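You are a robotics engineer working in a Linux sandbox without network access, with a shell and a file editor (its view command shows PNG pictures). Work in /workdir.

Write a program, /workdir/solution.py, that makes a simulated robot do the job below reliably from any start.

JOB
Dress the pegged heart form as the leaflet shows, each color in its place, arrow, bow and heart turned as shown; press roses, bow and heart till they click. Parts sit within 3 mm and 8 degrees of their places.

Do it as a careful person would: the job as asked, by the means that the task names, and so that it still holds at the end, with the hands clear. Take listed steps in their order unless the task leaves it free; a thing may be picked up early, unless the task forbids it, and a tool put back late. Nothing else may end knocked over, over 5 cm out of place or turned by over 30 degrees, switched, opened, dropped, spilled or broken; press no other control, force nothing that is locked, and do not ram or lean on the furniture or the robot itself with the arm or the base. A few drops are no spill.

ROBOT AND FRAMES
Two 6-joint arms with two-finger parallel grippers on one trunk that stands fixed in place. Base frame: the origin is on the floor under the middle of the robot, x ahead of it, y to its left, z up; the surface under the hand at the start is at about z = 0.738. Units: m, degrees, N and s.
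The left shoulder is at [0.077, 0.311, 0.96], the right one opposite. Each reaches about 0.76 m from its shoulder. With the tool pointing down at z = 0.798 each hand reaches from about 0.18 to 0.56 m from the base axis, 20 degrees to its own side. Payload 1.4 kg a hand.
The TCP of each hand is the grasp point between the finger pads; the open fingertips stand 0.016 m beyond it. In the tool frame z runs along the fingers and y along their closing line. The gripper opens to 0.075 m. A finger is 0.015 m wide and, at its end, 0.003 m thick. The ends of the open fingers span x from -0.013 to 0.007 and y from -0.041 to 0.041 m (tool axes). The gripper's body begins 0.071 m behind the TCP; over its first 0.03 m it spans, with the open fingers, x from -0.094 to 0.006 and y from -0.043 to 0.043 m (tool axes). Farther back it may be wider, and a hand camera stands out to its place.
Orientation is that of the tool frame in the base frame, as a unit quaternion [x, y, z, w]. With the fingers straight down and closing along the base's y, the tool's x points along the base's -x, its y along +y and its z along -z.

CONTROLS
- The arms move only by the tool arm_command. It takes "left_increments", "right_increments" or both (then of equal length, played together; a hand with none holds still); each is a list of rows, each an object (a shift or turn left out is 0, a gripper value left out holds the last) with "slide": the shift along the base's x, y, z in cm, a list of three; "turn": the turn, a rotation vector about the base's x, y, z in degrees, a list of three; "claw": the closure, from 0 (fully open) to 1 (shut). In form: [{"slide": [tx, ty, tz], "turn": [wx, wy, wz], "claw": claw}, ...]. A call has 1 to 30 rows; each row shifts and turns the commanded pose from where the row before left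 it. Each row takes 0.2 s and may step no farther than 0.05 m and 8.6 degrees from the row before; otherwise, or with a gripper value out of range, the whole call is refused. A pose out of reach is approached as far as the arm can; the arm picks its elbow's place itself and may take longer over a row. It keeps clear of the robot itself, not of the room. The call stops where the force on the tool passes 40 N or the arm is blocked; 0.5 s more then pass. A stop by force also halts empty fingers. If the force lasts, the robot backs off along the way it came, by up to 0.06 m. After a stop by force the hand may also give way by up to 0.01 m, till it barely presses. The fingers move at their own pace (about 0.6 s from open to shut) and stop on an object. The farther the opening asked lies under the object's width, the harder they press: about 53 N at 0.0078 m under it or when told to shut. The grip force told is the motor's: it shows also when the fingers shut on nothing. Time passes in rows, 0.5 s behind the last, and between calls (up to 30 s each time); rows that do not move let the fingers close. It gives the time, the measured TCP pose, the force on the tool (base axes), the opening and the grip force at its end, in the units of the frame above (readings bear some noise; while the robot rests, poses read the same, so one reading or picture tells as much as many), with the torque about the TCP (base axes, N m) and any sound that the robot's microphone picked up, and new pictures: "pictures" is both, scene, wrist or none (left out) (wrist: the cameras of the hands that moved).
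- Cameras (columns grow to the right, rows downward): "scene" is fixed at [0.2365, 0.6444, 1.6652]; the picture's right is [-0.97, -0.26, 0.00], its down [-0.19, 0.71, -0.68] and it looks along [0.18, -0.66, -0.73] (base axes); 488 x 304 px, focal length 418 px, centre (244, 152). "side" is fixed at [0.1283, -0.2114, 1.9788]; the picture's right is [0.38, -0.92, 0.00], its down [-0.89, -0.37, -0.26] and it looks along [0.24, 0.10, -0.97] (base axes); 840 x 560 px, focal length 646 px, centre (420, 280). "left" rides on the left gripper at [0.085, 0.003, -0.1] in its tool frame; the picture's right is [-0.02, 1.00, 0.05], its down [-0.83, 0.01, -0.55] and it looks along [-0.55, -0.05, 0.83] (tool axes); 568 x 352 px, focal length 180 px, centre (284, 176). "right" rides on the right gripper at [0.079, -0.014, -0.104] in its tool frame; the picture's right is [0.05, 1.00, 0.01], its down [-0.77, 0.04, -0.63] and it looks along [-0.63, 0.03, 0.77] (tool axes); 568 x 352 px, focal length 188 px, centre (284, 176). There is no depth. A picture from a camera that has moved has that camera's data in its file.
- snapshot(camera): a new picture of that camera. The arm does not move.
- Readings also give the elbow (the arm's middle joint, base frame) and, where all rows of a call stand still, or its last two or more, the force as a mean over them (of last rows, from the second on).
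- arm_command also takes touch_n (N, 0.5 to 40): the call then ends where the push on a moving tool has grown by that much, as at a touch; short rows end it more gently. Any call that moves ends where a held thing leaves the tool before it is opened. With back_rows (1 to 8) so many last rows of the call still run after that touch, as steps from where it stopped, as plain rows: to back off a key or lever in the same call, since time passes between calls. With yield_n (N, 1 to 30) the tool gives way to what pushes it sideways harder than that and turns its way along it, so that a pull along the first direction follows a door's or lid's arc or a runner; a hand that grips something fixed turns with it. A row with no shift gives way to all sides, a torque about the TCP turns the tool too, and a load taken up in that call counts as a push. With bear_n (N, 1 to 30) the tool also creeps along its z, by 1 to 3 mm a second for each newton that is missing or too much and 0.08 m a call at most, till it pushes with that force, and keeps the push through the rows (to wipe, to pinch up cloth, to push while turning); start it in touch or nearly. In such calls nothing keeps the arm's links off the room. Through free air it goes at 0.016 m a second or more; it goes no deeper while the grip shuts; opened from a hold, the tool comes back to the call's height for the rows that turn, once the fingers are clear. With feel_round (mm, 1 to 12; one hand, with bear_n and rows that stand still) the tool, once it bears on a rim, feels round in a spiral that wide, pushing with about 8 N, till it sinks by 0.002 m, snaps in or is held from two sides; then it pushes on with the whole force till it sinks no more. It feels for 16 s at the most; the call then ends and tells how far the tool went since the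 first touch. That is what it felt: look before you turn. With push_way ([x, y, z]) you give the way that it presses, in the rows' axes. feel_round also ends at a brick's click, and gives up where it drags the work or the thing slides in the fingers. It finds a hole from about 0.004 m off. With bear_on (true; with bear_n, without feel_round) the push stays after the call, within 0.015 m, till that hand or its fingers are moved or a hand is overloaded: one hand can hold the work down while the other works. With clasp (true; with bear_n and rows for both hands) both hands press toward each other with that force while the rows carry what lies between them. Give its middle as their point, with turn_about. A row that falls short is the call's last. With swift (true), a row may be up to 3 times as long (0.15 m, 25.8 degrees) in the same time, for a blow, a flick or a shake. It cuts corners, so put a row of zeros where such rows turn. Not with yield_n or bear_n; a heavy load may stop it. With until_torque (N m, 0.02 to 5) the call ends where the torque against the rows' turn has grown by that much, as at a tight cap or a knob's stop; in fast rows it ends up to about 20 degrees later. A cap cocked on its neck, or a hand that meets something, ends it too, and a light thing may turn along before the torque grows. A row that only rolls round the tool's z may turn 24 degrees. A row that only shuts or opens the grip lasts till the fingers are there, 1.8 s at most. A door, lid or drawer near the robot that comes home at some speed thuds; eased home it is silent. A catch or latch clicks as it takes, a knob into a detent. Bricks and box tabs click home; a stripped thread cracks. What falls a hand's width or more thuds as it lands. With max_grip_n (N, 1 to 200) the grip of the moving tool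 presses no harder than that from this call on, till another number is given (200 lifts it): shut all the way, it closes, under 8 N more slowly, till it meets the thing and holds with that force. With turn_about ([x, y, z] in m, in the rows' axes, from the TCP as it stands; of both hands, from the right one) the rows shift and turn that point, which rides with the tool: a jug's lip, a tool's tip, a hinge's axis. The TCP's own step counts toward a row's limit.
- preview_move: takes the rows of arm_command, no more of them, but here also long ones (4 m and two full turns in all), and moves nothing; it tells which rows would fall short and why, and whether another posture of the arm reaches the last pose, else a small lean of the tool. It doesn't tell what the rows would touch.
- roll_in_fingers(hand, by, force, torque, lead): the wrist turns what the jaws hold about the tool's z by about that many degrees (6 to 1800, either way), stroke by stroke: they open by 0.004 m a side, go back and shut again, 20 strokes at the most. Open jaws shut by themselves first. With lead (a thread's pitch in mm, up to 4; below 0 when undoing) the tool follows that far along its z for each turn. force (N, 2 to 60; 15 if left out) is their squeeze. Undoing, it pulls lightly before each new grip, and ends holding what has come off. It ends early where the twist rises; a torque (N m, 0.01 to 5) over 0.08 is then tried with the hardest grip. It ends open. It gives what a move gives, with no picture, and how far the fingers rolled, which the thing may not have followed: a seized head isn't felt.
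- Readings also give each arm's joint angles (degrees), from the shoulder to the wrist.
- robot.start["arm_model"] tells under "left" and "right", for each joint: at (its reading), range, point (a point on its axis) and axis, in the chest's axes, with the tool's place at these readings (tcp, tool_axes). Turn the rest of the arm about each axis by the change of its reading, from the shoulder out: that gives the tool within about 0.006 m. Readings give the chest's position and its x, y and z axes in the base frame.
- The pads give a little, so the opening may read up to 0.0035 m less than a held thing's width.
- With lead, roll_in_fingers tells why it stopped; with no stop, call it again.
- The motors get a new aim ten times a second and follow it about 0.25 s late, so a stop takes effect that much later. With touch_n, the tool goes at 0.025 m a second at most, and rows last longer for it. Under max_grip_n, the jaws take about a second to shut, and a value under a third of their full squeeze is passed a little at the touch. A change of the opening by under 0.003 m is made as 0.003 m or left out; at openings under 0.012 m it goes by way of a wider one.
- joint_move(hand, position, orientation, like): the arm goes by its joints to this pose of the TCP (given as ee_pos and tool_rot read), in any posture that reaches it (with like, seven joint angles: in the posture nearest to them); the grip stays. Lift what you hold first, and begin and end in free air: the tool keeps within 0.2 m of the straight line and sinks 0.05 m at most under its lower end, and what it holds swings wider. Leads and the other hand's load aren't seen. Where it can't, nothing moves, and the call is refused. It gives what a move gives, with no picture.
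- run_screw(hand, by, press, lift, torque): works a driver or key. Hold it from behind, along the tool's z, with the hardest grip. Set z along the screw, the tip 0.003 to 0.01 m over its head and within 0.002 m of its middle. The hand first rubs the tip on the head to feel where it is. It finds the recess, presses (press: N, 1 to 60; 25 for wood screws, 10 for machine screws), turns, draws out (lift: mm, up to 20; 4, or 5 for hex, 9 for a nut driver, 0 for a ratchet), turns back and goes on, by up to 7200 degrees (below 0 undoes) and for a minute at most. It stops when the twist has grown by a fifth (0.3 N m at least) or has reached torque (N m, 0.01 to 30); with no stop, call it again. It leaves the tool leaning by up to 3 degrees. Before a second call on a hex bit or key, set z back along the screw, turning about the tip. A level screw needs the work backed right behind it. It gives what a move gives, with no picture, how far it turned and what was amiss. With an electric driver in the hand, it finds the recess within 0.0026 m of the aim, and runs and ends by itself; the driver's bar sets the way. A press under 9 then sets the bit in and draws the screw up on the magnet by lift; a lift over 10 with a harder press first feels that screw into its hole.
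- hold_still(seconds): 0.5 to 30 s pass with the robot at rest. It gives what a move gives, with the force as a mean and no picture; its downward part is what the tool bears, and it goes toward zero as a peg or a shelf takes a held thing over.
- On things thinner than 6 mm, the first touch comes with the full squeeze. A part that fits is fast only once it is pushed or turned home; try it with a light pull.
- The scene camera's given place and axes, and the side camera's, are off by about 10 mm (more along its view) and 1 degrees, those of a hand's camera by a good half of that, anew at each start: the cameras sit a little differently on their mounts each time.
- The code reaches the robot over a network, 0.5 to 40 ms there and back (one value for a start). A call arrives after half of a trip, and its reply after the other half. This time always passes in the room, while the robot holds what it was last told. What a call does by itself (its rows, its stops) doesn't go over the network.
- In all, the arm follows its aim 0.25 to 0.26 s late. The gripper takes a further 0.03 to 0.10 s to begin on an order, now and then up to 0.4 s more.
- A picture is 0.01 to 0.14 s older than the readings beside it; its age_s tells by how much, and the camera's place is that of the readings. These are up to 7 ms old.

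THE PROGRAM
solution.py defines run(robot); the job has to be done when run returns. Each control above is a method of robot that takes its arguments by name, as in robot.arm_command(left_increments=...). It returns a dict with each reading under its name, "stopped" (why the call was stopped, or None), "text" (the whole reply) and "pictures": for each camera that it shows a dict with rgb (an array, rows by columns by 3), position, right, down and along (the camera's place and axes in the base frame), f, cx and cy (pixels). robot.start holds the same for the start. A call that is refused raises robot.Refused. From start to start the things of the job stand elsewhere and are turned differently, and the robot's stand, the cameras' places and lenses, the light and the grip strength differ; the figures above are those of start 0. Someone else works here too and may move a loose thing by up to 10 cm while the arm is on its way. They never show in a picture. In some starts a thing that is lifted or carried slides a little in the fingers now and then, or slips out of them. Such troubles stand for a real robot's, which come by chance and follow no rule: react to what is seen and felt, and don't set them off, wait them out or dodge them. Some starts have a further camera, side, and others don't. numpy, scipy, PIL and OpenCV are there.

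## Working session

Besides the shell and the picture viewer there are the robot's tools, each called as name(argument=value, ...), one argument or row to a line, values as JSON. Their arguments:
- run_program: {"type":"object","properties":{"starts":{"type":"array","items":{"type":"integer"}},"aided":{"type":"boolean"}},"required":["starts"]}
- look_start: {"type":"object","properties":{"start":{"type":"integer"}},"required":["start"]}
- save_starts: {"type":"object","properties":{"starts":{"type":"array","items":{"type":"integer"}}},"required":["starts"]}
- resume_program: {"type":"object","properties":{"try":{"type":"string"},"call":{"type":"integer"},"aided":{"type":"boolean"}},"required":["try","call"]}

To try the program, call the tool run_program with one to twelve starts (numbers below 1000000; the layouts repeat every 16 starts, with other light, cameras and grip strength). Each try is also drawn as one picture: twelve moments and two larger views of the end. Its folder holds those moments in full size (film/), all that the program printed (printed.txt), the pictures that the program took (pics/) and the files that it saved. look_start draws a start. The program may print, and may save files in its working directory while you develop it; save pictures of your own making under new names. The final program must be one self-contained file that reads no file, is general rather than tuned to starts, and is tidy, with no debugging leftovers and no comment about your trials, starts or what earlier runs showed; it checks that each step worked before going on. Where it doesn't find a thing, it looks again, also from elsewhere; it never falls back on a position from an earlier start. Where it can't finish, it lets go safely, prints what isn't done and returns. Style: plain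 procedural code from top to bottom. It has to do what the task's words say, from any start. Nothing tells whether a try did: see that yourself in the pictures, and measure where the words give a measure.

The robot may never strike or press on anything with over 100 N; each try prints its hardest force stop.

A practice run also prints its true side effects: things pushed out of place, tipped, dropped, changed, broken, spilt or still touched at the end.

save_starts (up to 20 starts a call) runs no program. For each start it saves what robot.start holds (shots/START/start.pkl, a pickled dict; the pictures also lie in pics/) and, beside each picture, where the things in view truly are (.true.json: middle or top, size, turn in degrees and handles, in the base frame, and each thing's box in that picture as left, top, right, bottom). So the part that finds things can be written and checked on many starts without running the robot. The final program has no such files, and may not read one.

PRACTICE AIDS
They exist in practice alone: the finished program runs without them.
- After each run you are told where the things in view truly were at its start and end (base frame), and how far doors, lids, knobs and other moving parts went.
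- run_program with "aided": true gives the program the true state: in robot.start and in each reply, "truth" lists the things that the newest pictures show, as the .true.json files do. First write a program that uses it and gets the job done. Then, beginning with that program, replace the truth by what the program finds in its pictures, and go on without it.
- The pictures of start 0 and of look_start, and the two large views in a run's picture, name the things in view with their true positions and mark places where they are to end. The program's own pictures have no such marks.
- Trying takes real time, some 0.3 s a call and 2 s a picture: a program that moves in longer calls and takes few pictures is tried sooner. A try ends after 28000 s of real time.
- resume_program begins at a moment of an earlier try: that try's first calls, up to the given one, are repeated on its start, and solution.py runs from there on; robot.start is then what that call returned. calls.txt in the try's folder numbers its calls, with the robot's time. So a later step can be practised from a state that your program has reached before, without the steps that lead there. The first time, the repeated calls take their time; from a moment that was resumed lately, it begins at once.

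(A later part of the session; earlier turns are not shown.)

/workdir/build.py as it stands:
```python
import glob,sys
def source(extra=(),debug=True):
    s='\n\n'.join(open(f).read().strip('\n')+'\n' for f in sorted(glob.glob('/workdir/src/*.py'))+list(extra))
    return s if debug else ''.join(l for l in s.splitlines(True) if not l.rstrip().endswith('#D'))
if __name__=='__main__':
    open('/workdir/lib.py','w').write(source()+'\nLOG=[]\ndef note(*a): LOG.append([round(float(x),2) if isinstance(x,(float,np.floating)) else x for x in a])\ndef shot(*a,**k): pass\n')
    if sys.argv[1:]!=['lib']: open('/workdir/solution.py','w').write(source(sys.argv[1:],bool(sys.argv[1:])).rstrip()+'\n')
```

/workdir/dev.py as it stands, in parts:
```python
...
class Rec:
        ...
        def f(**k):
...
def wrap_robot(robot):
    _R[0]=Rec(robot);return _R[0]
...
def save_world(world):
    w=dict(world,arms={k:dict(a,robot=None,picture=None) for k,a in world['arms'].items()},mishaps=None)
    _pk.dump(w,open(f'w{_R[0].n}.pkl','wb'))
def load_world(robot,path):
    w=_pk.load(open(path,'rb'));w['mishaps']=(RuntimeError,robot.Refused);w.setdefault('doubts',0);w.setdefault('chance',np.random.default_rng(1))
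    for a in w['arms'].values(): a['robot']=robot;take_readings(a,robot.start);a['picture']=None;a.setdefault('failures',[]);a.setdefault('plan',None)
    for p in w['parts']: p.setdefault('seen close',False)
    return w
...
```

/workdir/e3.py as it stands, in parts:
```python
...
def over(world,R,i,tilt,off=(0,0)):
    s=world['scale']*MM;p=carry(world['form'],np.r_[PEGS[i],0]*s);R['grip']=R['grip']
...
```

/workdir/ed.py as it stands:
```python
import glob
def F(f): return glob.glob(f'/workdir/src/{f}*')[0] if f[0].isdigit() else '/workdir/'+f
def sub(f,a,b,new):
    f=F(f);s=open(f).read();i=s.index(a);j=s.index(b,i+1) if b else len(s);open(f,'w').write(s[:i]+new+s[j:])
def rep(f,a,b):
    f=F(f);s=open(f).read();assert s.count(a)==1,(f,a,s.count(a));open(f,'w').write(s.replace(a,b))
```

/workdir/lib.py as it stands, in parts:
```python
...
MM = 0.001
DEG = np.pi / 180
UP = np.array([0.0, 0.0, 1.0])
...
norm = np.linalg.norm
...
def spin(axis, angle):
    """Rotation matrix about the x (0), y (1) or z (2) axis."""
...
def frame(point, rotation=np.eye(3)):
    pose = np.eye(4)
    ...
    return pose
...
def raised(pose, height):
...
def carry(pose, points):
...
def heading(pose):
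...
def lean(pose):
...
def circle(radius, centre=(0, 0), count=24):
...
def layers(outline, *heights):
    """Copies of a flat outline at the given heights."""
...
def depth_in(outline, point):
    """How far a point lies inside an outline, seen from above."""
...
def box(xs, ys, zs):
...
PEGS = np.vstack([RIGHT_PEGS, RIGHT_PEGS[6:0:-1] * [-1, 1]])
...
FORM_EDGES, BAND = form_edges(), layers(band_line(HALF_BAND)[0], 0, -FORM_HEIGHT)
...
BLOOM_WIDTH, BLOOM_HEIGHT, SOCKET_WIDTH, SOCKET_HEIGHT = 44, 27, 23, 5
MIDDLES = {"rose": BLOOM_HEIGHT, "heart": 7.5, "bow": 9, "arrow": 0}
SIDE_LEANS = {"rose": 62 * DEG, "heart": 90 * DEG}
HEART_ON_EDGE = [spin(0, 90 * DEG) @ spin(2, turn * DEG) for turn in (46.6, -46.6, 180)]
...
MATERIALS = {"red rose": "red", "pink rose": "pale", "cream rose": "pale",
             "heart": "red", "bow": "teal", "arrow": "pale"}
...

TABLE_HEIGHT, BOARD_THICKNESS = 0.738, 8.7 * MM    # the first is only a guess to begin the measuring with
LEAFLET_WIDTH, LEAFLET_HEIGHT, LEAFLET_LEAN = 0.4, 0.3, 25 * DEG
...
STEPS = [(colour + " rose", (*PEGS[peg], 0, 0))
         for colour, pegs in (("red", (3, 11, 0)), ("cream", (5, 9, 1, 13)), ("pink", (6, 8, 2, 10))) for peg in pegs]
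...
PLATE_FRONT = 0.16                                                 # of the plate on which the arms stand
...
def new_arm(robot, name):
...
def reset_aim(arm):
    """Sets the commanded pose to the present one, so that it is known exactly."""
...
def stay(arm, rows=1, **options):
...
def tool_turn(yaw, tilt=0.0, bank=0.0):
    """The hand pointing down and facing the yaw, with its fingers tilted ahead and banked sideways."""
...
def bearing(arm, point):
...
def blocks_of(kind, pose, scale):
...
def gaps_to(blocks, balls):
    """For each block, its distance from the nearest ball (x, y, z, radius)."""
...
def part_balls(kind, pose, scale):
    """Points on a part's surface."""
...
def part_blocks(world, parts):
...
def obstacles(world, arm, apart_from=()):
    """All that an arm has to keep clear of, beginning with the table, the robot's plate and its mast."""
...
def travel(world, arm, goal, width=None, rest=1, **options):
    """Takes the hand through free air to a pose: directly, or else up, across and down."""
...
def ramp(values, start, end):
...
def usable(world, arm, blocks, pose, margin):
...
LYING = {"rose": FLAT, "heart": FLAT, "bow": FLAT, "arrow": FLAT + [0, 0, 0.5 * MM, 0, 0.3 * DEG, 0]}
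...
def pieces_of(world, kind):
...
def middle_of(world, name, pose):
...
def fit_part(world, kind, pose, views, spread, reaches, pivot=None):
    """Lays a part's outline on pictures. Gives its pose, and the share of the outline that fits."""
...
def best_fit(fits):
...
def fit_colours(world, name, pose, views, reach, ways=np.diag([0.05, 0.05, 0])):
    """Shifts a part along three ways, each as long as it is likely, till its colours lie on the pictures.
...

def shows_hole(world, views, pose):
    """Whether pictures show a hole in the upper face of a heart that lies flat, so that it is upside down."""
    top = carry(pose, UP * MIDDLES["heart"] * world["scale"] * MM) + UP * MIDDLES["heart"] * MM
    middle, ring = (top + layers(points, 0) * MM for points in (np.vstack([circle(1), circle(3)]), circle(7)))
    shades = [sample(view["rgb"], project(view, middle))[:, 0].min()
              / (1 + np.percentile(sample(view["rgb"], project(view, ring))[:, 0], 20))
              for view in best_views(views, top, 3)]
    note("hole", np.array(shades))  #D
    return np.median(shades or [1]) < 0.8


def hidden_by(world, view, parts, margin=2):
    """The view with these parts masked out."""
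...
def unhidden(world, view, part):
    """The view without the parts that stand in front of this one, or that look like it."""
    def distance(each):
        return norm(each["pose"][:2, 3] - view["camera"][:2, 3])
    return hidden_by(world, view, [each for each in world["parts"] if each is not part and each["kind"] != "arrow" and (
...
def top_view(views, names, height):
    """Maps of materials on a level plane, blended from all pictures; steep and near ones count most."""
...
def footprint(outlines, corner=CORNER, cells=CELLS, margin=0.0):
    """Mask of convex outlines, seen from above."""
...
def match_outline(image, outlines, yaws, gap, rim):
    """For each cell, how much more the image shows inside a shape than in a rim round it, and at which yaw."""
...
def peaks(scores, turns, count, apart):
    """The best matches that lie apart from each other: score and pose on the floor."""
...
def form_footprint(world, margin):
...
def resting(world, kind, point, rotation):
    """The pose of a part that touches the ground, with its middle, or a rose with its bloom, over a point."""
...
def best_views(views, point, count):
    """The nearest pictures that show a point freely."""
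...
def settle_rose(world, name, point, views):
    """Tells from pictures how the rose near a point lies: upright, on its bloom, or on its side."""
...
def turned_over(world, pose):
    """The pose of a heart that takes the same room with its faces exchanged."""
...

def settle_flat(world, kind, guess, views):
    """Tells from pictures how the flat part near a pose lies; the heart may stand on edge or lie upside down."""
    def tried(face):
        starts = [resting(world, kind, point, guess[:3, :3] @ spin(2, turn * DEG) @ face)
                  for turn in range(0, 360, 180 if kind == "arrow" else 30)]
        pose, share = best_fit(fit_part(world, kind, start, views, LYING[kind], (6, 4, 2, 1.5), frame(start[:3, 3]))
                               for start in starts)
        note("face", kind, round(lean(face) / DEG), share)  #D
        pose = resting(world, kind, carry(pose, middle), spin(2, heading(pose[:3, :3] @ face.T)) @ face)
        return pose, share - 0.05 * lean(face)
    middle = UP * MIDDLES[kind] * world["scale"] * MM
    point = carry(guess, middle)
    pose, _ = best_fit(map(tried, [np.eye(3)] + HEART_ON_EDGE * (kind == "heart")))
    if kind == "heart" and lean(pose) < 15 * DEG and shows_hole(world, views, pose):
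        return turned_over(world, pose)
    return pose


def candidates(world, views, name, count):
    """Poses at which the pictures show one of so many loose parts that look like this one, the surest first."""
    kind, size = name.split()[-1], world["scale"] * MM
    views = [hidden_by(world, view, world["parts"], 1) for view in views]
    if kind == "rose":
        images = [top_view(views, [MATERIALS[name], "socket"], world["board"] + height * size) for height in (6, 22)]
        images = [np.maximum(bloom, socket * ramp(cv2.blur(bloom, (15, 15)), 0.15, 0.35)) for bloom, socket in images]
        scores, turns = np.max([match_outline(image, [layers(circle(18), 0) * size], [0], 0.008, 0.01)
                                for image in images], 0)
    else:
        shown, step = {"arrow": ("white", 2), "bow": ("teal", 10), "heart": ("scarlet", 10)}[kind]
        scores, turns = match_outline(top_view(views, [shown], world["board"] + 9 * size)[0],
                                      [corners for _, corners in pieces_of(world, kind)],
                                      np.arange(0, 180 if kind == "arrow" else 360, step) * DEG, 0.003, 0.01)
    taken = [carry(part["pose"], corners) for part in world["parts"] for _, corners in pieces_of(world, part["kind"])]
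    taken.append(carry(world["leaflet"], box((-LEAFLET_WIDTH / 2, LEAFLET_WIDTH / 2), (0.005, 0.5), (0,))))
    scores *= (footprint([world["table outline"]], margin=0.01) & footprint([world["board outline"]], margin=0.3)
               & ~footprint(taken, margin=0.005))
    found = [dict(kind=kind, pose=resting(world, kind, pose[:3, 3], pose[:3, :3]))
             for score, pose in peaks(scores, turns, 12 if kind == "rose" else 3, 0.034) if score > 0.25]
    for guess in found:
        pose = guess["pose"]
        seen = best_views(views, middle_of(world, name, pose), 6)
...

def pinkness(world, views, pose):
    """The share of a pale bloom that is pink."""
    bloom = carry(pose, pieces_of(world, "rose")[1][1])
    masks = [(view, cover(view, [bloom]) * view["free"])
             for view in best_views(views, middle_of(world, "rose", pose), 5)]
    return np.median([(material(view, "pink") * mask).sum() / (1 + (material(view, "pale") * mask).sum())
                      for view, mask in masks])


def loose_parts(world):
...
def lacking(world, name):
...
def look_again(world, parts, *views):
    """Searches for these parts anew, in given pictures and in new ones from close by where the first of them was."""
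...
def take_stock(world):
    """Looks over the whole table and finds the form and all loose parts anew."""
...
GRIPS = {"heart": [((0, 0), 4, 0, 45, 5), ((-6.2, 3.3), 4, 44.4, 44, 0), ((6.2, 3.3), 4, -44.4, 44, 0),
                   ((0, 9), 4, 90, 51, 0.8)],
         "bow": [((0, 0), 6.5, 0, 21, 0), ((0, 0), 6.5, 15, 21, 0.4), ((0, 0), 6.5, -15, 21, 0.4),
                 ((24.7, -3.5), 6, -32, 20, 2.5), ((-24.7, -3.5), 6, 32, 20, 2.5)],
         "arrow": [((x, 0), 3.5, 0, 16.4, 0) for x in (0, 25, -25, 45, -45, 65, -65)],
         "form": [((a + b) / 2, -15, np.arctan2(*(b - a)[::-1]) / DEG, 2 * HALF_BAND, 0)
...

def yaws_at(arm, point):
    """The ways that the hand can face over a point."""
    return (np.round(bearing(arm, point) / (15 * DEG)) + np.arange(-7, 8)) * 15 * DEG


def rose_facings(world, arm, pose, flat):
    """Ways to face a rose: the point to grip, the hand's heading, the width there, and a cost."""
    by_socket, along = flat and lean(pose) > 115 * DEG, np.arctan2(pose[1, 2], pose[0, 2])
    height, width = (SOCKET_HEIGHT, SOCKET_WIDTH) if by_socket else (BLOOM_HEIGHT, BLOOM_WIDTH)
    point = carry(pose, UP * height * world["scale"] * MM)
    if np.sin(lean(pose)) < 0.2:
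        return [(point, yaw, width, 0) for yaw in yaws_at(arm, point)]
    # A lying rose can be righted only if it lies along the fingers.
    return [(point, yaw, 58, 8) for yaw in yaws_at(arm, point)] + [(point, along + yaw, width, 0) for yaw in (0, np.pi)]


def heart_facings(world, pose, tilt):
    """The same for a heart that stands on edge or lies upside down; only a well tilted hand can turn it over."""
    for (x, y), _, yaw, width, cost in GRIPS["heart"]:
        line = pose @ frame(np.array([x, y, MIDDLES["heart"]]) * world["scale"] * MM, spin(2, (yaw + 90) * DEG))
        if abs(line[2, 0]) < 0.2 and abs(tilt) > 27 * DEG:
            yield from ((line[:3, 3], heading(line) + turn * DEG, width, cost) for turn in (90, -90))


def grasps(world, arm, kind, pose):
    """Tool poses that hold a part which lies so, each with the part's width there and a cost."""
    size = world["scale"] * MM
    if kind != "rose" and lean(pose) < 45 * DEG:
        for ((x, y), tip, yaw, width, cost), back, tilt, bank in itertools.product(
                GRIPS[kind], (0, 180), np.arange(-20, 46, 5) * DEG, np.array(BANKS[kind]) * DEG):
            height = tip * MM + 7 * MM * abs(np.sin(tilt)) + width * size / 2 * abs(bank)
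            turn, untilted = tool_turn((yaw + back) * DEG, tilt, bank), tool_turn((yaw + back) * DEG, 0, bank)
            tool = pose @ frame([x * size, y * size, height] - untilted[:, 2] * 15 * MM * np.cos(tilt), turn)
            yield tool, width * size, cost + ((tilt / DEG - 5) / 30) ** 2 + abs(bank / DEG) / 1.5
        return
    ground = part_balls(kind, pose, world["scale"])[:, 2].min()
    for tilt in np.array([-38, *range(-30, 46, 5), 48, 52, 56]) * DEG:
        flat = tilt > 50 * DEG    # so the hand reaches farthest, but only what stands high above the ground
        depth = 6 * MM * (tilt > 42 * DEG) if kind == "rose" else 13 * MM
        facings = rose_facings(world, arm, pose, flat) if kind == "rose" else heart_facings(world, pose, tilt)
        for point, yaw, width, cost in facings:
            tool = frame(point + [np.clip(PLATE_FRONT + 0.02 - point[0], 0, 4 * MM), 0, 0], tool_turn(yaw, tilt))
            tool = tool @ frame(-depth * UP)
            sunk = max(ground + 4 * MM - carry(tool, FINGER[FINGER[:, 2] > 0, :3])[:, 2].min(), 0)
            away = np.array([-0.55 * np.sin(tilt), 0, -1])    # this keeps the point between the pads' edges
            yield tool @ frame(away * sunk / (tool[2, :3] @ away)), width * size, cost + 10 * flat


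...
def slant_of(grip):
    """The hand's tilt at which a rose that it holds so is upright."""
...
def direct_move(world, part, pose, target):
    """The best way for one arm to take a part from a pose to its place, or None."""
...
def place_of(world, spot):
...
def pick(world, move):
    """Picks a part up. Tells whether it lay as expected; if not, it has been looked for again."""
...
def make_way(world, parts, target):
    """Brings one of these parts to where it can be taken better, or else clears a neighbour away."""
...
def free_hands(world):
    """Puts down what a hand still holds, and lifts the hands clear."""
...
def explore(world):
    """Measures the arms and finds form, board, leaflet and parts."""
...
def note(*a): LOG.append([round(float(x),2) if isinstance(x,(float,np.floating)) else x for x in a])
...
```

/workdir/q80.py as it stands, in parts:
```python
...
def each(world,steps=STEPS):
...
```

```bash
cd /workdir && cat src/25_space.py; cat > e62.py <<'EOF'
def run(robot):
    robot = wrap_robot(robot)
    world = dict(arms={name: new_arm(robot, name) for name in ("left", "right")}, furniture=[], parts=[],
                 form=frame([0, 0, TABLE_HEIGHT + 0.028]), table=TABLE_HEIGHT + 0.04, doubts=0,
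                 chance=np.random.default_rng(1), mishaps=(RuntimeError, robot.Refused))
    explore(world); save_world(world)
EOF
python3 build.py dev.py e62.py
```

```text
# ---------------------------------------------------------------- keeping clear

def tool_turn(yaw, tilt=0.0, bank=0.0):
    """The hand pointing down and facing the yaw, with its fingers tilted ahead and banked sideways."""
    return spin(2, yaw) @ spin(0, bank) @ spin(1, -tilt) @ DOWN


def bearing(arm, point):
    return np.arctan2(point[1] - arm["base"][1], point[0] - arm["base"][0])


def block(pose, half_sizes, radius=0.0):
    """An obstacle: a box, widened by a radius along its x and y."""
    return np.r_[inv(pose)[:3].ravel(), half_sizes, radius]


def blocks_of(kind, pose, scale):
    blocks = []
    for a, b, radius, bottom, top in BULK[kind]:
        run, size = np.subtract(b, a), scale * MM
        middle = frame(np.r_[a + run / 2, (bottom + top) / 2] * size, spin(2, np.arctan2(run[1], run[0])))
        blocks.append(block(pose @ middle, np.array([norm(run), 0, top - bottom]) * size / 2, radius * size))
    return blocks


def gaps_to(blocks, balls):
    """For each block, its distance from the nearest ball (x, y, z, radius)."""
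    blocks = np.asarray(blocks)
    local = blocks[:, :12].reshape(-1, 3, 4) @ np.c_[balls[:, :3], np.ones(len(balls))].T
    x, y, z = (np.abs(local) - blocks[:, 12:15, None]).transpose(1, 0, 2)
    flat = np.hypot(x.clip(0), y.clip(0)) + np.maximum(x, y).clip(None, 0) - blocks[:, 15:]
    return (np.hypot(flat.clip(0), z.clip(0)) + np.maximum(flat, z).clip(None, 0) - balls[:, 3]).min(1)


def finger_balls():
    """Points on a finger's edges; those far from the TCP get a radius, as their places are less sure."""
    z = np.array([16, 8, 0, -8, -16, -26, -36, -46, -56, -70])
    thick = np.interp(-z, [-16, 6, 16, 51, 56], [3, 5, 7, 22, 24])
    back = np.interp(-z, [-16, 31, 46, 56], [-8, -45, -66, -94])
    corners = [(8 + 0 * z, 0 * z), (8 + 0 * z, thick), (back, 0 * z), (back, thick), (4 + back / 2, thick)]
    return np.vstack([np.c_[x, y, z, 0.06 * (np.hypot(x, z) - 50).clip(0)] for x, y in corners]) * MM


FINGER = finger_balls()
PALM = np.array([[x, y, -91, 20] for x in (-16, -46, -76) for y in (-36, 0, 36)]
                + [[-44, 0, -130, 32], [-44, 0, -166, 45], [20, 0, -112, 12], [45, 0, -108, 12]]
                + [[x, side * y, z, radius] for side in (1, -1)
                   for x, y, z, radius in ((-88, 50, -74, 10), (68, 8, -104, 15), (86, 9, -124, 12))]) * MM


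def hand_balls(pose, width):
    finger = FINGER + [0, width / 2, 0, 0]
    hand = np.vstack([finger, finger * [1, -1, 1, 1], PALM])
    return np.c_[carry(pose, hand[:, :3]), hand[:, 3]]


def arm_balls(arm, joints, width):
    """The hand and its arm as balls."""
    _, shoulder, elbow, wrist = chain(arm, joints)[1][:4]
    limbs = np.vstack([np.linspace(shoulder, elbow, 5)[3:], np.linspace(elbow, wrist, 5)[1:]])
    return np.vstack([hand_balls(true_pose(arm, joints), width), np.c_[limbs, [0.05] * 5 + [0.07]]])


def part_balls(kind, pose, scale):
    """Points on a part's surface."""
    points = np.vstack([layers(circle(radius, centre, 8), bottom, top) for a, b, radius, bottom, top in BULK[kind]
                        for centre in np.linspace(a, b, 1 + int(norm(np.subtract(a, b)) / 20))])
    return np.c_[carry(pose, points * scale * MM), np.zeros(len(points))]


def other_arm(world, arm):
    return world["arms"]["left" if arm["name"] == "right" else "right"]


def part_blocks(world, parts):
    return [bulk for part in parts for bulk in blocks_of(part["kind"], part["pose"], world["scale"])]


TABLE_BLOCK, PLATE_BLOCK = 0, 1


def obstacles(world, arm, apart_from=()):
    """All that an arm has to keep clear of, beginning with the table, the robot's plate and its mast."""
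    other = other_arm(world, arm)
    blocks = [block(frame([0, 0, world["table"] - 0.5]), [2, 2, 0.5]),
              block(frame(arm["chest"] - 0.13 * UP), [PLATE_FRONT + 6 * MM, 0.441, 0.042]),
              block(frame(arm["chest"]), [0, 0, 1], 0.04)] + world["furniture"]
    blocks += [block(frame(each["base"] - [0, 0, 0.03]), [0, 0, 0.08], 0.05) for each in (arm, other)]
    if not any(thing is other for thing in apart_from):
        balls = arm_balls(other, other["joints"], other["width"])[2 * len(FINGER):]
        blocks += [block(frame(ball[:3]), [0, 0, ball[3]], ball[3]) for ball in balls]
        blocks.append(block(other["pose"] @ frame([-0.02, 0, -0.028]), [0.03, 0.055, 0.044]))
    if "scale" in world:
        blocks += blocks_of("form", world["form"], world["scale"])
    parts = [part for part in world["parts"] if not any(part is thing for thing in (arm["load"], *apart_from))]
    return np.array(blocks + part_blocks(world, parts))


def clearance(world, arm, blocks, joints, width):
    balls = arm_balls(arm, joints, width)
    if arm["load"]:
        pose = true_pose(arm, joints) @ arm["grip"]
        balls = np.vstack([balls, part_balls(arm["load"]["kind"], pose, world["scale"])])
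    return gaps_to(blocks, balls).min()


def stance_path(stances):
    """Joint readings, a row apart, along straight lines between stances."""
    path = []
    for a, b in zip(stances, stances[1:]):
        rows = max(np.hypot((b[0] - a[0]) * (max(a[1], b[1]) + 0.05), norm(b[1:3] - a[1:3])) / 0.04,
                   (abs(b[0] - a[0] + b[5] - a[5]) + norm(b[3:5] - a[3:5])) / (7.5 * DEG))
        for share in np.linspace(0, 1, int(np.ceil(rows)) + 1)[1:]:
            stance = a + (b - a) * share
            stance[1] = min(stance[1], np.sqrt(max(0.5155 ** 2 - stance[2] ** 2, 0)))
            path.append(joints_of(stance))
    return path


def travel(world, arm, goal, width=None, rest=1, **options):
    """Takes the hand through free air to a pose: directly, or else up, across and down."""
    reset_aim(arm)
    blocks, span = obstacles(world, arm), max(arm["width"], width or 0)
    ends = [stance_of(arm, chain(arm, joints)[0]) for joints in (arm["joints"], readings_for(arm, goal))]
    heights = [pose[2, 3] - world["table"] for pose in (arm["pose"], goal)]
    best = None
    for height, reach in ((0, 1), (0.14, 1), (0.19, 1), (0.19, 0.3), (0.25, 0.25), (0.32, 0.22)):
        above = [end + np.eye(6)[2] * max(height - now, 0) for end, now in zip(ends, heights)]
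        drawn_in = [np.r_[end[0], min(end[1], reach), end[2:]] for end in above]
        across = stance_path([above[0], drawn_in[0], drawn_in[1], above[1]])
        path = stance_path([ends[0], above[0]]) + across + stance_path([above[1], ends[1]])
        checks = [joints_of(above[0])] + across
        checks += [(a + b) / 2 for a, b in zip(checks, checks[1:])]
        room = min(clearance(world, arm, blocks, joints, span) for joints in checks)
        if best is None or room > best[0] + 2 * MM:
            best = room, path
        if room > 0.022:
            break
    if best[0] < 0:
        raise RuntimeError("the arm's way is not free")
    path = [arm["joints"]] + best[1]
    if len(path) > 1:
        path.insert(-1, 0.3 * path[-2] + 0.7 * path[-1])
        path.insert(1, 0.6 * path[0] + 0.4 * path[1])
    follow(arm, path[1:] or path, rest, width=width, **options)


def park(world, arm):
    point = arm["base"] + [0.19, 0.2 * arm["side"], 0.03]
    if norm(arm["pose"][:3, 3] - point) > 0.04:
        travel(world, arm, frame(point, tool_turn(bearing(arm, point))), rest=0)
```

resume_program(
  try="044_start6024",
  call=1,
)

```text
start 6024: the program crashed; ended at 1 s after 0 calls; force stops 0; side effects: none; picture: runs/045_start6024/film.png
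truly, at the start (base frame, m): pegged heart form middle [0.491, 0.018, 0.767], turned -46.0 degrees; cupid arrow middle [0.651, -0.314, 0.763], turned 42.0 degrees; pop-on rose middle [0.325, 0.244, 0.771], turned 23.0 degrees; pop-on rose middle [0.586, 0.499, 0.762], turned 129.0 degrees; pop-on rose middle [0.191, 0.282, 0.771], turned -170.0 degrees; pop-on rose middle [0.24, 0.217, 0.771], turned -21.0 degrees; pop-on rose middle [0.308, 0.17, 0.771], turned -161.0 degrees; pop-on rose middle [0.267, 0.12, 0.771], turned -36.0 degrees; pop-on rose middle [0.437, 0.274, 0.771], turned 74.0 degrees; pop-on rose middle [0.332, 0.32, 0.771], turned -150.0 degrees; pop-on rose middle [0.322, 0.432, 0.762], turned -146.0 degrees; pop-on rose middle [0.496, 0.413, 0.762], turned -56.0 degrees; pop-on rose middle [0.255, 0.331, 0.771], turned -20.0 degrees; ribbon bow middle [0.661, -0.145, 0.761], turned -80.0 degrees; pop-on heart middle [0.473, -0.213, 0.76], turned -28.0 degrees; wreath project board middle [0.483, 0.021, 0.748], turned -60.0 degrees
truly, at the end (base frame, m): pegged heart form middle [0.491, 0.018, 0.767], turned -46.0 degrees; cupid arrow middle [0.651, -0.314, 0.763], turned 42.0 degrees; pop-on rose middle [0.325, 0.244, 0.771], turned 23.0 degrees; pop-on rose middle [0.586, 0.499, 0.762], turned 129.0 degrees; pop-on rose middle [0.191, 0.282, 0.771], turned -170.0 degrees; pop-on rose middle [0.24, 0.217, 0.771], turned -21.0 degrees; pop-on rose middle [0.308, 0.17, 0.771], turned -161.0 degrees; pop-on rose middle [0.267, 0.12, 0.771], turned -36.0 degrees; pop-on rose middle [0.437, 0.274, 0.771], turned 74.0 degrees; pop-on rose middle [0.332, 0.32, 0.771], turned -150.0 degrees; pop-on rose middle [0.322, 0.432, 0.762], turned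 -146.0 degrees; pop-on rose middle [0.496, 0.413, 0.762], turned -56.0 degrees; pop-on rose middle [0.255, 0.331, 0.771], turned -20.0 degrees; ribbon bow middle [0.661, -0.145, 0.761], turned -80.0 degrees; pop-on heart middle [0.473, -0.213, 0.76], turned -28.0 degrees; wreath project board middle [0.483, 0.021, 0.748], turned -60.0 degrees
Traceback (most recent call last):
  File "solution.py", line 2286, in run
    world = dict(arms={name: new_arm(robot, name) for name in ("left", "right")}, furniture=[], parts=[],
                             ~~~~~~~^^^^^^^^^^^^^
  File "solution.py", line 320, in new_arm
    axes = Rotation.from_matrix(np.array([picture["right"], picture["down"], picture["along"]]).T).as_matrix()
                                          ~~~~~~~^^^^^^^^^
TypeError: 'NoneType' object is not subscriptable
```

resume_program(
  try="044_start6024",
  call=0,
)

```text
refused: call: 1 to 982 in that try
```

```bash
cd /workdir && sed -i 's/^    robot = wrap_robot(robot)$/    robot.start["pictures"]={h:robot.snapshot(camera=h)["pictures"][h] for h in ("left","right")};robot = wrap_robot(robot)/' e62.py && python3 build.py dev.py e62.py
```

```text
(no output)
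```

resume_program(
  try="044_start6024",
  call=1,
)

```text
start 6024: the program ran to its end; ended at 172 s after 92 calls; force stops 0; side effects: none; picture: runs/046_start6024/film.png
truly, at the start (base frame, m): pegged heart form middle [0.491, 0.018, 0.767], turned -46.0 degrees; cupid arrow middle [0.651, -0.314, 0.763], turned 42.0 degrees; pop-on rose middle [0.325, 0.244, 0.771], turned 23.0 degrees; pop-on rose middle [0.586, 0.499, 0.762], turned 129.0 degrees; pop-on rose middle [0.191, 0.282, 0.771], turned -170.0 degrees; pop-on rose middle [0.24, 0.217, 0.771], turned -21.0 degrees; pop-on rose middle [0.308, 0.17, 0.771], turned -161.0 degrees; pop-on rose middle [0.267, 0.12, 0.771], turned -36.0 degrees; pop-on rose middle [0.437, 0.274, 0.771], turned 74.0 degrees; pop-on rose middle [0.332, 0.32, 0.771], turned -150.0 degrees; pop-on rose middle [0.322, 0.432, 0.762], turned -146.0 degrees; pop-on rose middle [0.496, 0.413, 0.762], turned -56.0 degrees; pop-on rose middle [0.255, 0.331, 0.771], turned -20.0 degrees; ribbon bow middle [0.661, -0.145, 0.761], turned -80.0 degrees; pop-on heart middle [0.473, -0.213, 0.76], turned -28.0 degrees; wreath project board middle [0.483, 0.021, 0.748], turned -60.0 degrees
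truly, at the end (base frame, m): pegged heart form middle [0.491, 0.018, 0.767], turned -46.0 degrees; cupid arrow middle [0.651, -0.314, 0.763], turned 42.0 degrees; pop-on rose middle [0.325, 0.244, 0.771], turned 23.0 degrees; pop-on rose middle [0.586, 0.499, 0.762], turned 129.0 degrees; pop-on rose middle [0.191, 0.282, 0.771], turned -170.0 degrees; pop-on rose middle [0.24, 0.217, 0.771], turned -21.0 degrees; pop-on rose middle [0.308, 0.17, 0.771], turned -161.0 degrees; pop-on rose middle [0.267, 0.12, 0.771], turned -36.0 degrees; pop-on rose middle [0.437, 0.274, 0.771], turned 74.0 degrees; pop-on rose middle [0.332, 0.32, 0.771], turned -150.0 degrees; pop-on rose middle [0.322, 0.432, 0.762], turned -146.0 degrees; pop-on rose middle [0.496, 0.413, 0.762], turned -56.0 degrees; pop-on rose middle [0.255, 0.331, 0.771], turned -20.0 degrees; ribbon bow middle [0.661, -0.145, 0.761], turned -80.0 degrees; pop-on heart middle [0.473, -0.213, 0.76], turned -28.0 degrees; wreath project board middle [0.483, 0.021, 0.748], turned -60.0 degrees
```

```bash
cd /workdir && cat > _e.py <<'EOF'
from ed import *
sub('55','def settle_flat(','def pinkness(','''def settle_flat(world, kind, guess, views):
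    """Tells from pictures how the flat part near a pose lies on the ground, and how well that fits.

    The heart may stand on edge."""
    def tried(face):
        starts = [resting(world, kind, point, guess[:3, :3] @ spin(2, turn * DEG) @ face)
                  for turn in range(0, 360, 180 if kind == "arrow" else 30)]
        pose, share = best_fit(fit_part(world, kind, start, views, LYING[kind], (6, 4, 2, 1.5), frame(start[:3, 3]))
                               for start in starts)
        note("face", kind, round(lean(face) / DEG), share)  #D
        pose = resting(world, kind, carry(pose, middle), spin(2, heading(pose[:3, :3] @ face.T)) @ face)
        return pose, share - 0.05 * lean(face)
    middle = UP * MIDDLES[kind] * world["scale"] * MM
    point, views = carry(guess, middle), [unhidden(world, view, dict(name=kind, pose=guess)) for view in views]
    return best_fit(map(tried, [np.eye(3)] + HEART_ON_EDGE * (kind == "heart")))


def settle_askew(world, kind, guess, views):
    """The same for a flat part that may have fallen on the form or on other parts, so that it can lie anyhow."""
    def likeliest(starts, reach):
        fits = [fit_colours(world, kind, start, views, reach, 0.05 * np.eye(3)) for start in starts]
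        return [fit[0] for fit in sorted(fits, key=lambda fit: -fit[2])]
    pose = likeliest([raised(guess, height) for height in (0, 0.02, 0.04)], 0.02)[0]
    views = [unhidden(world, view, dict(name=kind, pose=pose)) for view in views]
    turns = (Rotation.from_euler("xyz", box((-30, 0, 30), (-8, 0, 8), (0, 180)) * DEG) if kind == "arrow"
             else Rotation.from_quat(world["chance"].normal(size=(600, 4))))
    middle, spread = middle_of(world, kind, np.eye(4)), np.repeat([5 * MM, 15 * DEG], 3)
    starts = likeliest([pose @ frame(middle, turn) @ frame(-middle) for turn in turns.as_matrix()], 0.008)
    fits = [fit_part(world, kind, start, views, spread, (6, 4, 3, 2, 1.5)) for start in starts[:24]]
    note("askew", [(round(lean(p) / DEG), round(s, 2)) for p, s in sorted(fits, key=lambda f: -f[1])[:12]])  #D
    return best_fit((pose, share - 0.05 - 0.01 * lean(pose)) for pose, share in fits)


def settle(world, kind, guess, views):
    """Tells from pictures how the flat part near a pose lies."""
    pose, share = settle_flat(world, kind, guess, views)
    others = blocks_of("form", world["form"], world["scale"]) + part_blocks(world, world["parts"])
    if gaps_to(others, part_balls(kind, pose, world["scale"])).min() < 3 * MM:
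        pose, _ = best_fit([(pose, share), settle_askew(world, kind, guess, views)])
    if kind == "heart" and abs(pose[2, 2]) > 0.6 and shows_hole(world, views, pose) != (pose[2, 2] < 0):
        return turned_over(world, pose)
    return pose


def look_alikes(world, name):
    """The known parts that could be taken for this one."""
    return [part for part in world["parts"] if "rose" in name or MATERIALS[part["name"]] == MATERIALS[name]]


def likeness(world, views, name):
    """For each cell of the table, how much the pictures show of a part like this one, and at which yaw."""
    size = world["scale"] * MM
    if "rose" in name:
        images = [top_view(views, [MATERIALS[name], "socket"], world["board"] + height * size) for height in (6, 22)]
        images = [np.maximum(bloom, socket * ramp(cv2.blur(bloom, (15, 15)), 0.15, 0.35)) for bloom, socket in images]
        return np.max([match_outline(image, [layers(circle(18), 0) * size], [0], 0.008, 0.01) for image in images], 0)
    shown, step = {"arrow": ("white", 2), "bow": ("teal", 10), "heart": ("scarlet", 10)}[name]
    images = [top_view(views, [shown], world["board"] + height * size)[0] for height in (9, 35, 60)]
    image = np.where(form_footprint(world, 0), np.max(images, 0), images[0])
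    yaws = np.arange(0, 180 if name == "arrow" else 360, step) * DEG
    return match_outline(image, [corners for _, corners in pieces_of(world, name)], yaws, 0.003, 0.01)


def candidates(world, views, name, count):
    """Poses at which the pictures show one of so many loose parts that look like this one, the surest first."""
    kind, known = name.split()[-1], look_alikes(world, name)
    views = [hidden_by(world, view, known, 1) for view in views]
    scores, turns = likeness(world, views, name)
    taken = [carry(part["pose"], corners) for part in known for _, corners in pieces_of(world, part["kind"])]
    taken.append(carry(world["leaflet"], box((-LEAFLET_WIDTH / 2, LEAFLET_WIDTH / 2), (0.005, 0.5), (0,))))
    scores *= (footprint([world["table outline"]], margin=0.01) & footprint([world["board outline"]], margin=0.3)
               & ~footprint(taken, margin=0.005))
    found = [dict(kind=kind, pose=resting(world, kind, pose[:3, 3], pose[:3, :3]))
             for score, pose in peaks(scores, turns, 12 if kind == "rose" else 3, 0.034) if score > 0.25]
    for guess in found:
        pose = guess["pose"]
        seen = best_views(views, middle_of(world, name, pose), 6)
        if kind == "rose":
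            rivals = [other for other in found[:count] if other is not guess]
            seen = [hidden_by(world, view, rivals, 0) for view in seen]
            pose = settle_rose(world, name, pose[:3, 3], seen)
        else:
            pose = settle(world, kind, pose, seen)
            seen = [unhidden(world, view, dict(name=name, pose=pose)) for view in seen]
        agreement = fit_colours(world, name, pose, seen, 0.003)[1]
        note("found", name, pose[:3, 3] * 100, round(heading(pose) / DEG), round(lean(pose) / DEG), agreement)  #D
        others, core = part_blocks(world, world["parts"]), np.r_[middle_of(world, name, pose), 5 * MM][None]
        if agreement > 0.1 and not (kind == "rose" and others and gaps_to(others, core).min() < 0):
            yield pose


''')
rep('50','''        return norm(each["pose"][:2, 3] - view["camera"][:2, 3])''','''        return norm(each["pose"][:3, 3] - view["camera"][:3, 3])''')
sub('50','def shows_hole','    shades =','''def shows_hole(world, views, pose):
    """Whether pictures show a hole in the upper face of the heart, so that it is upside down."""
    height = MIDDLES["heart"] * world["scale"] * (1 + np.sign(pose[2, 2]))
    middle, ring = (carry(pose, layers(points, height) * MM) for points in (np.r_[circle(1), circle(3)], circle(7)))
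''')
rep('50','best_views(views, top, 3)','best_views(views, middle[0], 3)')
EOF
python3 _e.py; grep -n "15 \* DEG" src/*.py | cut -c1-170; ls runs/046_start6024 | grep pkl; cat W.py
```

```text
src/40_calib.py:83:        if score > best_score and lean(nudged(pose, change)) < 15 * DEG:
src/55_find.py:164:    middle, spread = middle_of(world, kind, np.eye(4)), np.repeat([5 * MM, 15 * DEG], 3)
src/60_plan.py:19:    return (np.round(bearing(arm, point) / (15 * DEG)) + np.arange(-7, 8)) * 15 * DEG
src/60_plan.py:24:    by_socket, along = flat and lean(pose) > 115 * DEG, np.arctan2(pose[1, 2], pose[0, 2])
src/60_plan.py:161:    for arm in world["arms"].values() if lean(pose) < 15 * DEG else ():
src/60_plan.py:197:    upset, slant = lean(part["pose"]) > 115 * DEG, slant_of(grip)
src/60_plan.py:215:    if lean(pose) > 15 * DEG:
src/70_handle.py:23:    level = lean(pose) < 15 * DEG
src/70_handle.py:115:    if arm["width"] < 8 * MM or (lean(part["pose"]) < 15 * DEG and abs(arm["width"] + MM - move["width"]) > 7 * MM):
src/70_handle.py:256:    if max(lean(rest), lean(arm["origin"])) > 15 * DEG or not sight_part(world, look(arm), part, 0.016, wary=True):
src/80_job.py:45:    doubtful = [part for part in parts if lean(part["pose"]) > 15 * DEG and not part["seen close"]]
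calls.pkl
w90.pkl
from lib import *
import pickle,time,sys,glob
from tr import truth
from m import mont
np.set_printoptions(precision=2,suppress=True,linewidth=200)
src=open('dev.py').read();exec(src[src.index('def describe'):src.index('_shots=')]);exec(src[src.index('def show'):src.index('def true_tilt')])
import lib;lib.show=show;lib.true_tilt=lambda *a:0;lib.describe=describe
def W(i,gt=True):
    w=pickle.load(open(f'/workdir/runs/{"015" if i<8 else "016"}_start{i}/w0.pkl','rb'))
    if gt: w['truth']=truth_parts(w,truth(i))
    return w
def WB(i):
    w=W(i)
    for a in w['arms'].values(): balance_colours(w,a,w['views'])
    return w
COL=dict(red=(255,0,0),pink=(0,-130,200),pale=(255,255,0),teal=(0,255,255),socket=(0,255,0),ground=(70,90,70),board=(-30,-50,50))
def classes(v): return np.uint8(np.clip(sum(material(v,k)[...,None]*c for k,c in COL.items()),0,255))
def WB(i):
    w=W(i)
    for a in w['arms'].values(): balance_colours(w,a,w['views'])
    for v in w['views']: place_view(v,w['arms'][v['hand']])
    return w
def WP(i):
    w=WB(i);w.update({k:v for k,v in pickle.load(open(f'worlds/{i}.pkl','rb')).items() if k not in('views','arms','truth')});return w
def WW(i):
    w=pickle.load(open(f'/workdir/worlds/{i}.pkl','rb'));w['chance']=np.random.default_rng(1)
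    middle = w["leaflet"] @ frame([0, 0, 0], spin(0, -LEAFLET_LEAN)) @ frame([0, 0.09, LEAFLET_HEIGHT / 2])
    w["furniture"] = [block(middle, [LEAFLET_WIDTH / 2 + 0.015, 0.1, LEAFLET_HEIGHT / 2])]
    w['first form']=w['form']
    for a in w['arms'].values(): a['failures']=[]
    return w
```

```bash
cd /workdir && cat > _e.py <<'EOF'
from ed import *
rep('15','TABLE_HEIGHT, BOARD','LEVEL = 5 * DEG    # a part that leans more is laid down anew before it goes on the form\nTABLE_HEIGHT, BOARD')
rep('60','lean(pose) < 15 * DEG else','lean(pose) < LEVEL else')
rep('60','lean(pose) > 15 * DEG:','lean(pose) > LEVEL:')
rep('70','level = lean(pose) < 15 * DEG','level = lean(pose) < LEVEL')
rep('70','lean(part["pose"]) < 15 * DEG and','lean(part["pose"]) < LEVEL and')
rep('70','lean(arm["origin"])) > 15 * DEG','lean(arm["origin"])) > LEVEL')
rep('80','> 15 * DEG and not','> LEVEL and not')
rep('15','{"rose": 62 * DEG, "heart": 90 * DEG}','{"rose": 62 * DEG, "heart": 90 * DEG, "bow": 0}')
sub('60','def heart_facings','def grasps','''def flat_facings(world, kind, pose, tilt):
    """The same for a flat part that stands on edge or lies upside down; only a well tilted hand can turn it over."""
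    for (x, y), _, yaw, width, cost in GRIPS[kind] if abs(tilt) > 27 * DEG else ():
        for turn in (90, -90):
            line = pose @ frame(np.array([x, y, MIDDLES[kind]]) * world["scale"] * MM, spin(2, (yaw + turn) * DEG))
            bank = np.sign(line[2, 0]) * max(np.arcsin(abs(line[2, 0])) - 12 * DEG, 0)
            if abs(bank) < 30 * DEG:
                yield line[:3, 3], tool_turn(heading(line) - 90 * DEG, tilt, bank), width, cost


''')
sub('60','def rose_facings','def flat_facings','''def rose_facings(world, arm, pose, tilt):
    """Ways to face a rose: the point to grip, the hand's rotation, the width there, and a cost."""
    by_socket, along = tilt > FLAT_TILT and lean(pose) > 115 * DEG, np.arctan2(pose[1, 2], pose[0, 2])
    height, width = (SOCKET_HEIGHT, SOCKET_WIDTH) if by_socket else (BLOOM_HEIGHT, BLOOM_WIDTH)
    point = carry(pose, UP * height * world["scale"] * MM)
    if np.sin(lean(pose)) < 0.2:
        return [(point, tool_turn(yaw, tilt), width, 0) for yaw in yaws_at(arm, point)]
    # A lying rose can be righted only if it lies along the fingers.
    return ([(point, tool_turn(yaw, tilt), 58, 8) for yaw in yaws_at(arm, point)]
            + [(point, tool_turn(along + yaw, tilt), width, 0) for yaw in (0, np.pi)])


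''')
sub('60','        flat = tilt > 50 * DEG','            sunk = ','''        depth = 6 * MM * (tilt > 42 * DEG) if kind == "rose" else 13 * MM
        facings = rose_facings(world, arm, pose, tilt) if kind == "rose" else flat_facings(world, kind, pose, tilt)
        for point, turn, width, cost in facings:
            tool = frame(point + [np.clip(PLATE_FRONT + 0.02 - point[0], 0, 4 * MM), 0, 0], turn) @ frame(-depth * UP)
''')
rep('60','cost + 10 * flat','cost + 10 * (tilt > FLAT_TILT)')
rep('60','\n\n\ndef yaws_at','\nFLAT_TILT = 50 * DEG    # tilted beyond this, the hand reaches farthest, but only what stands high above the ground\n\n\ndef yaws_at')
EOF
python3 _e.py; cat > e63.py <<'EOF'
def dressed(robot,n,count):
    robot=wrap_robot(robot);robot.n=n;world=load_world(robot,'/workdir/runs/046_start6024/w90.pkl');world["may slide"]=False
    world["parts"]=[dict(name=s[0],kind=s[0].split()[-1],step=s,place=place_of(world,s[1]),pose=world["form"]@place_of(world,s[1])) for s in STEPS[:count]]
    for a in world["arms"].values(): reset_aim(a)
    robot.n=0;return world
_truth={}
_put=Rec.put
def put(s,name,k,r):
    for t in r.get('truth',[]): _truth[t['name'].split()[-1]]=t
    _put(s,name,k,r)
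Rec.put=put
_settle=settle
def settle(world,kind,guess,views):
    w=dict(world,arms={k:dict(a,robot=None,picture=None) for k,a in world['arms'].items()},mishaps=None);t=_truth.get(kind)
    if t and norm(t['centre'][:2]-guess[:2,3])<.05: _pk.dump((w,kind,guess,[dict(v,maps={}) for v in views],t),open(f'f{_R[0].n:04d}{kind}.pkl','wb'))
    t and note("TRUE",kind,np.array(t['centre'])*100,t['yaw'],t['tilt'])
    return _settle(world,kind,guess,views)
def drop(world,name,rng):
    part=[p for p in loose_parts(world) if p["name"]==name][0];step=[s for s in STEPS if s[0]==name][0]
    move=direct_move(world,part,part["pose"],world["form"]@place_of(world,step[1]))
    if not move or not pick(world,move): return
    arm=move["arm"]
    for _ in range(200):
        p=carry(world["form"],np.r_[PEGS[rng.integers(14)]*(.4 if name=="arrow" else 1)+rng.normal(0,14,2),0]*MM);p[2]=world["table"]+rng.uniform(.11,.14)
        T=frame(p,tool_turn(bearing(arm,p)+rng.uniform(-.7,.7),slant_of(arm["grip"])))
        if usable(world,arm,obstacles(world,arm),T,.01): break
    travel(world,arm,T);stay(arm,4,width=.06);note("===== DROP",name,p*100)
    raise RuntimeError("dropped")
def drops(world,names,seed):
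    rng=np.random.default_rng(seed);shaken=True;tries=0;kinds=sorted(set(names))
    while tries<9:
        try:
            if shaken: free_hands(world);take_stock(world);shaken=False
            save_world(world);tries+=1
            if any(lacking(world,k) for k in kinds): tries+=3;raise RuntimeError("not in sight")
            bad=[p for p in loose_parts(world) if p["name"] in kinds and (lean(p["pose"])>LEVEL or depth_in(cv2.convexHull(np.float32(carry(world["form"],BAND*MM)[:,:2])),p["pose"][:3,3])>0)]
            if bad:
                p=bad[0];step=[s for s in STEPS if s[0]==p["name"]][0]
                if lean(p["pose"])>LEVEL and not p["seen close"]: look_again(world,[p])
                else: make_way(world,[p],world["form"]@place_of(world,step[1]))
            elif names: tries=0;drop(world,names.pop(0),rng)
            else: break
        except world["mishaps"] as m: note("MISHAP",m);shaken=True
        for arm in world["arms"].values(): arm["plan"]=None
EOF
cat > e64.py <<'EOF'
def run(robot): drops(dressed(robot,622,12),["heart","bow","heart","bow","heart","bow"],1)
EOF
python3 build.py dev.py e63.py e64.py
```

```text
(no output)
```

resume_program(
  try="044_start6024",
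  call=622,
  aided=true,
)

```text
start 6024: the program ran to its end; ended at 2850 s after 625 calls; force stops 0; side effects: rose heart was dropped, not set down; picture: runs/047_start6024/film.png
truly, at the start (base frame, m): pegged heart form middle [0.491, 0.018, 0.767], turned -46.0 degrees; cupid arrow middle [0.651, -0.314, 0.763], turned 42.0 degrees; pop-on rose middle [0.325, 0.244, 0.771], turned 23.0 degrees; pop-on rose middle [0.586, 0.499, 0.762], turned 129.0 degrees; pop-on rose middle [0.191, 0.282, 0.771], turned -170.0 degrees; pop-on rose middle [0.24, 0.217, 0.771], turned -21.0 degrees; pop-on rose middle [0.308, 0.17, 0.771], turned -161.0 degrees; pop-on rose middle [0.267, 0.12, 0.771], turned -36.0 degrees; pop-on rose middle [0.437, 0.274, 0.771], turned 74.0 degrees; pop-on rose middle [0.332, 0.32, 0.771], turned -150.0 degrees; pop-on rose middle [0.322, 0.432, 0.762], turned -146.0 degrees; pop-on rose middle [0.496, 0.413, 0.762], turned -56.0 degrees; pop-on rose middle [0.255, 0.331, 0.771], turned -20.0 degrees; ribbon bow middle [0.661, -0.145, 0.761], turned -80.0 degrees; pop-on heart middle [0.473, -0.213, 0.76], turned -28.0 degrees; wreath project board middle [0.483, 0.021, 0.748], turned -60.0 degrees
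truly, at the end (base frame, m): pegged heart form middle [0.285, 0.224, 0.767], turned -34.0 degrees; cupid arrow middle [0.311, 0.216, 0.783], turned -10.0 degrees; pop-on rose middle [0.386, 0.157, 0.792], turned -10.0 degrees; pop-on rose middle [0.186, 0.292, 0.792], turned 63.0 degrees; pop-on rose middle [0.217, 0.122, 0.792], turned -140.0 degrees; pop-on rose middle [0.206, 0.179, 0.792], turned -8.0 degrees; pop-on rose middle [0.431, 0.252, 0.792], turned -179.0 degrees; pop-on rose middle [0.273, 0.133, 0.792], turned -97.0 degrees; pop-on rose middle [0.257, 0.37, 0.792], turned 87.0 degrees; pop-on rose middle [0.311, 0.354, 0.792], turned -154.0 degrees; pop-on rose middle [0.33, 0.144, 0.792], turned -115.0 degrees; pop-on rose middle [0.396, 0.297, 0.792], turned -108.0 degrees; pop-on rose middle [0.206, 0.345, 0.792], turned 98.0 degrees; ribbon bow middle [0.307, 0.274, 0.761], turned -70.0 degrees; pop-on heart middle [0.413, -0.063, 0.76], turned 7.0 degrees; wreath project board middle [0.483, 0.021, 0.748], turned -60.0 degrees
```

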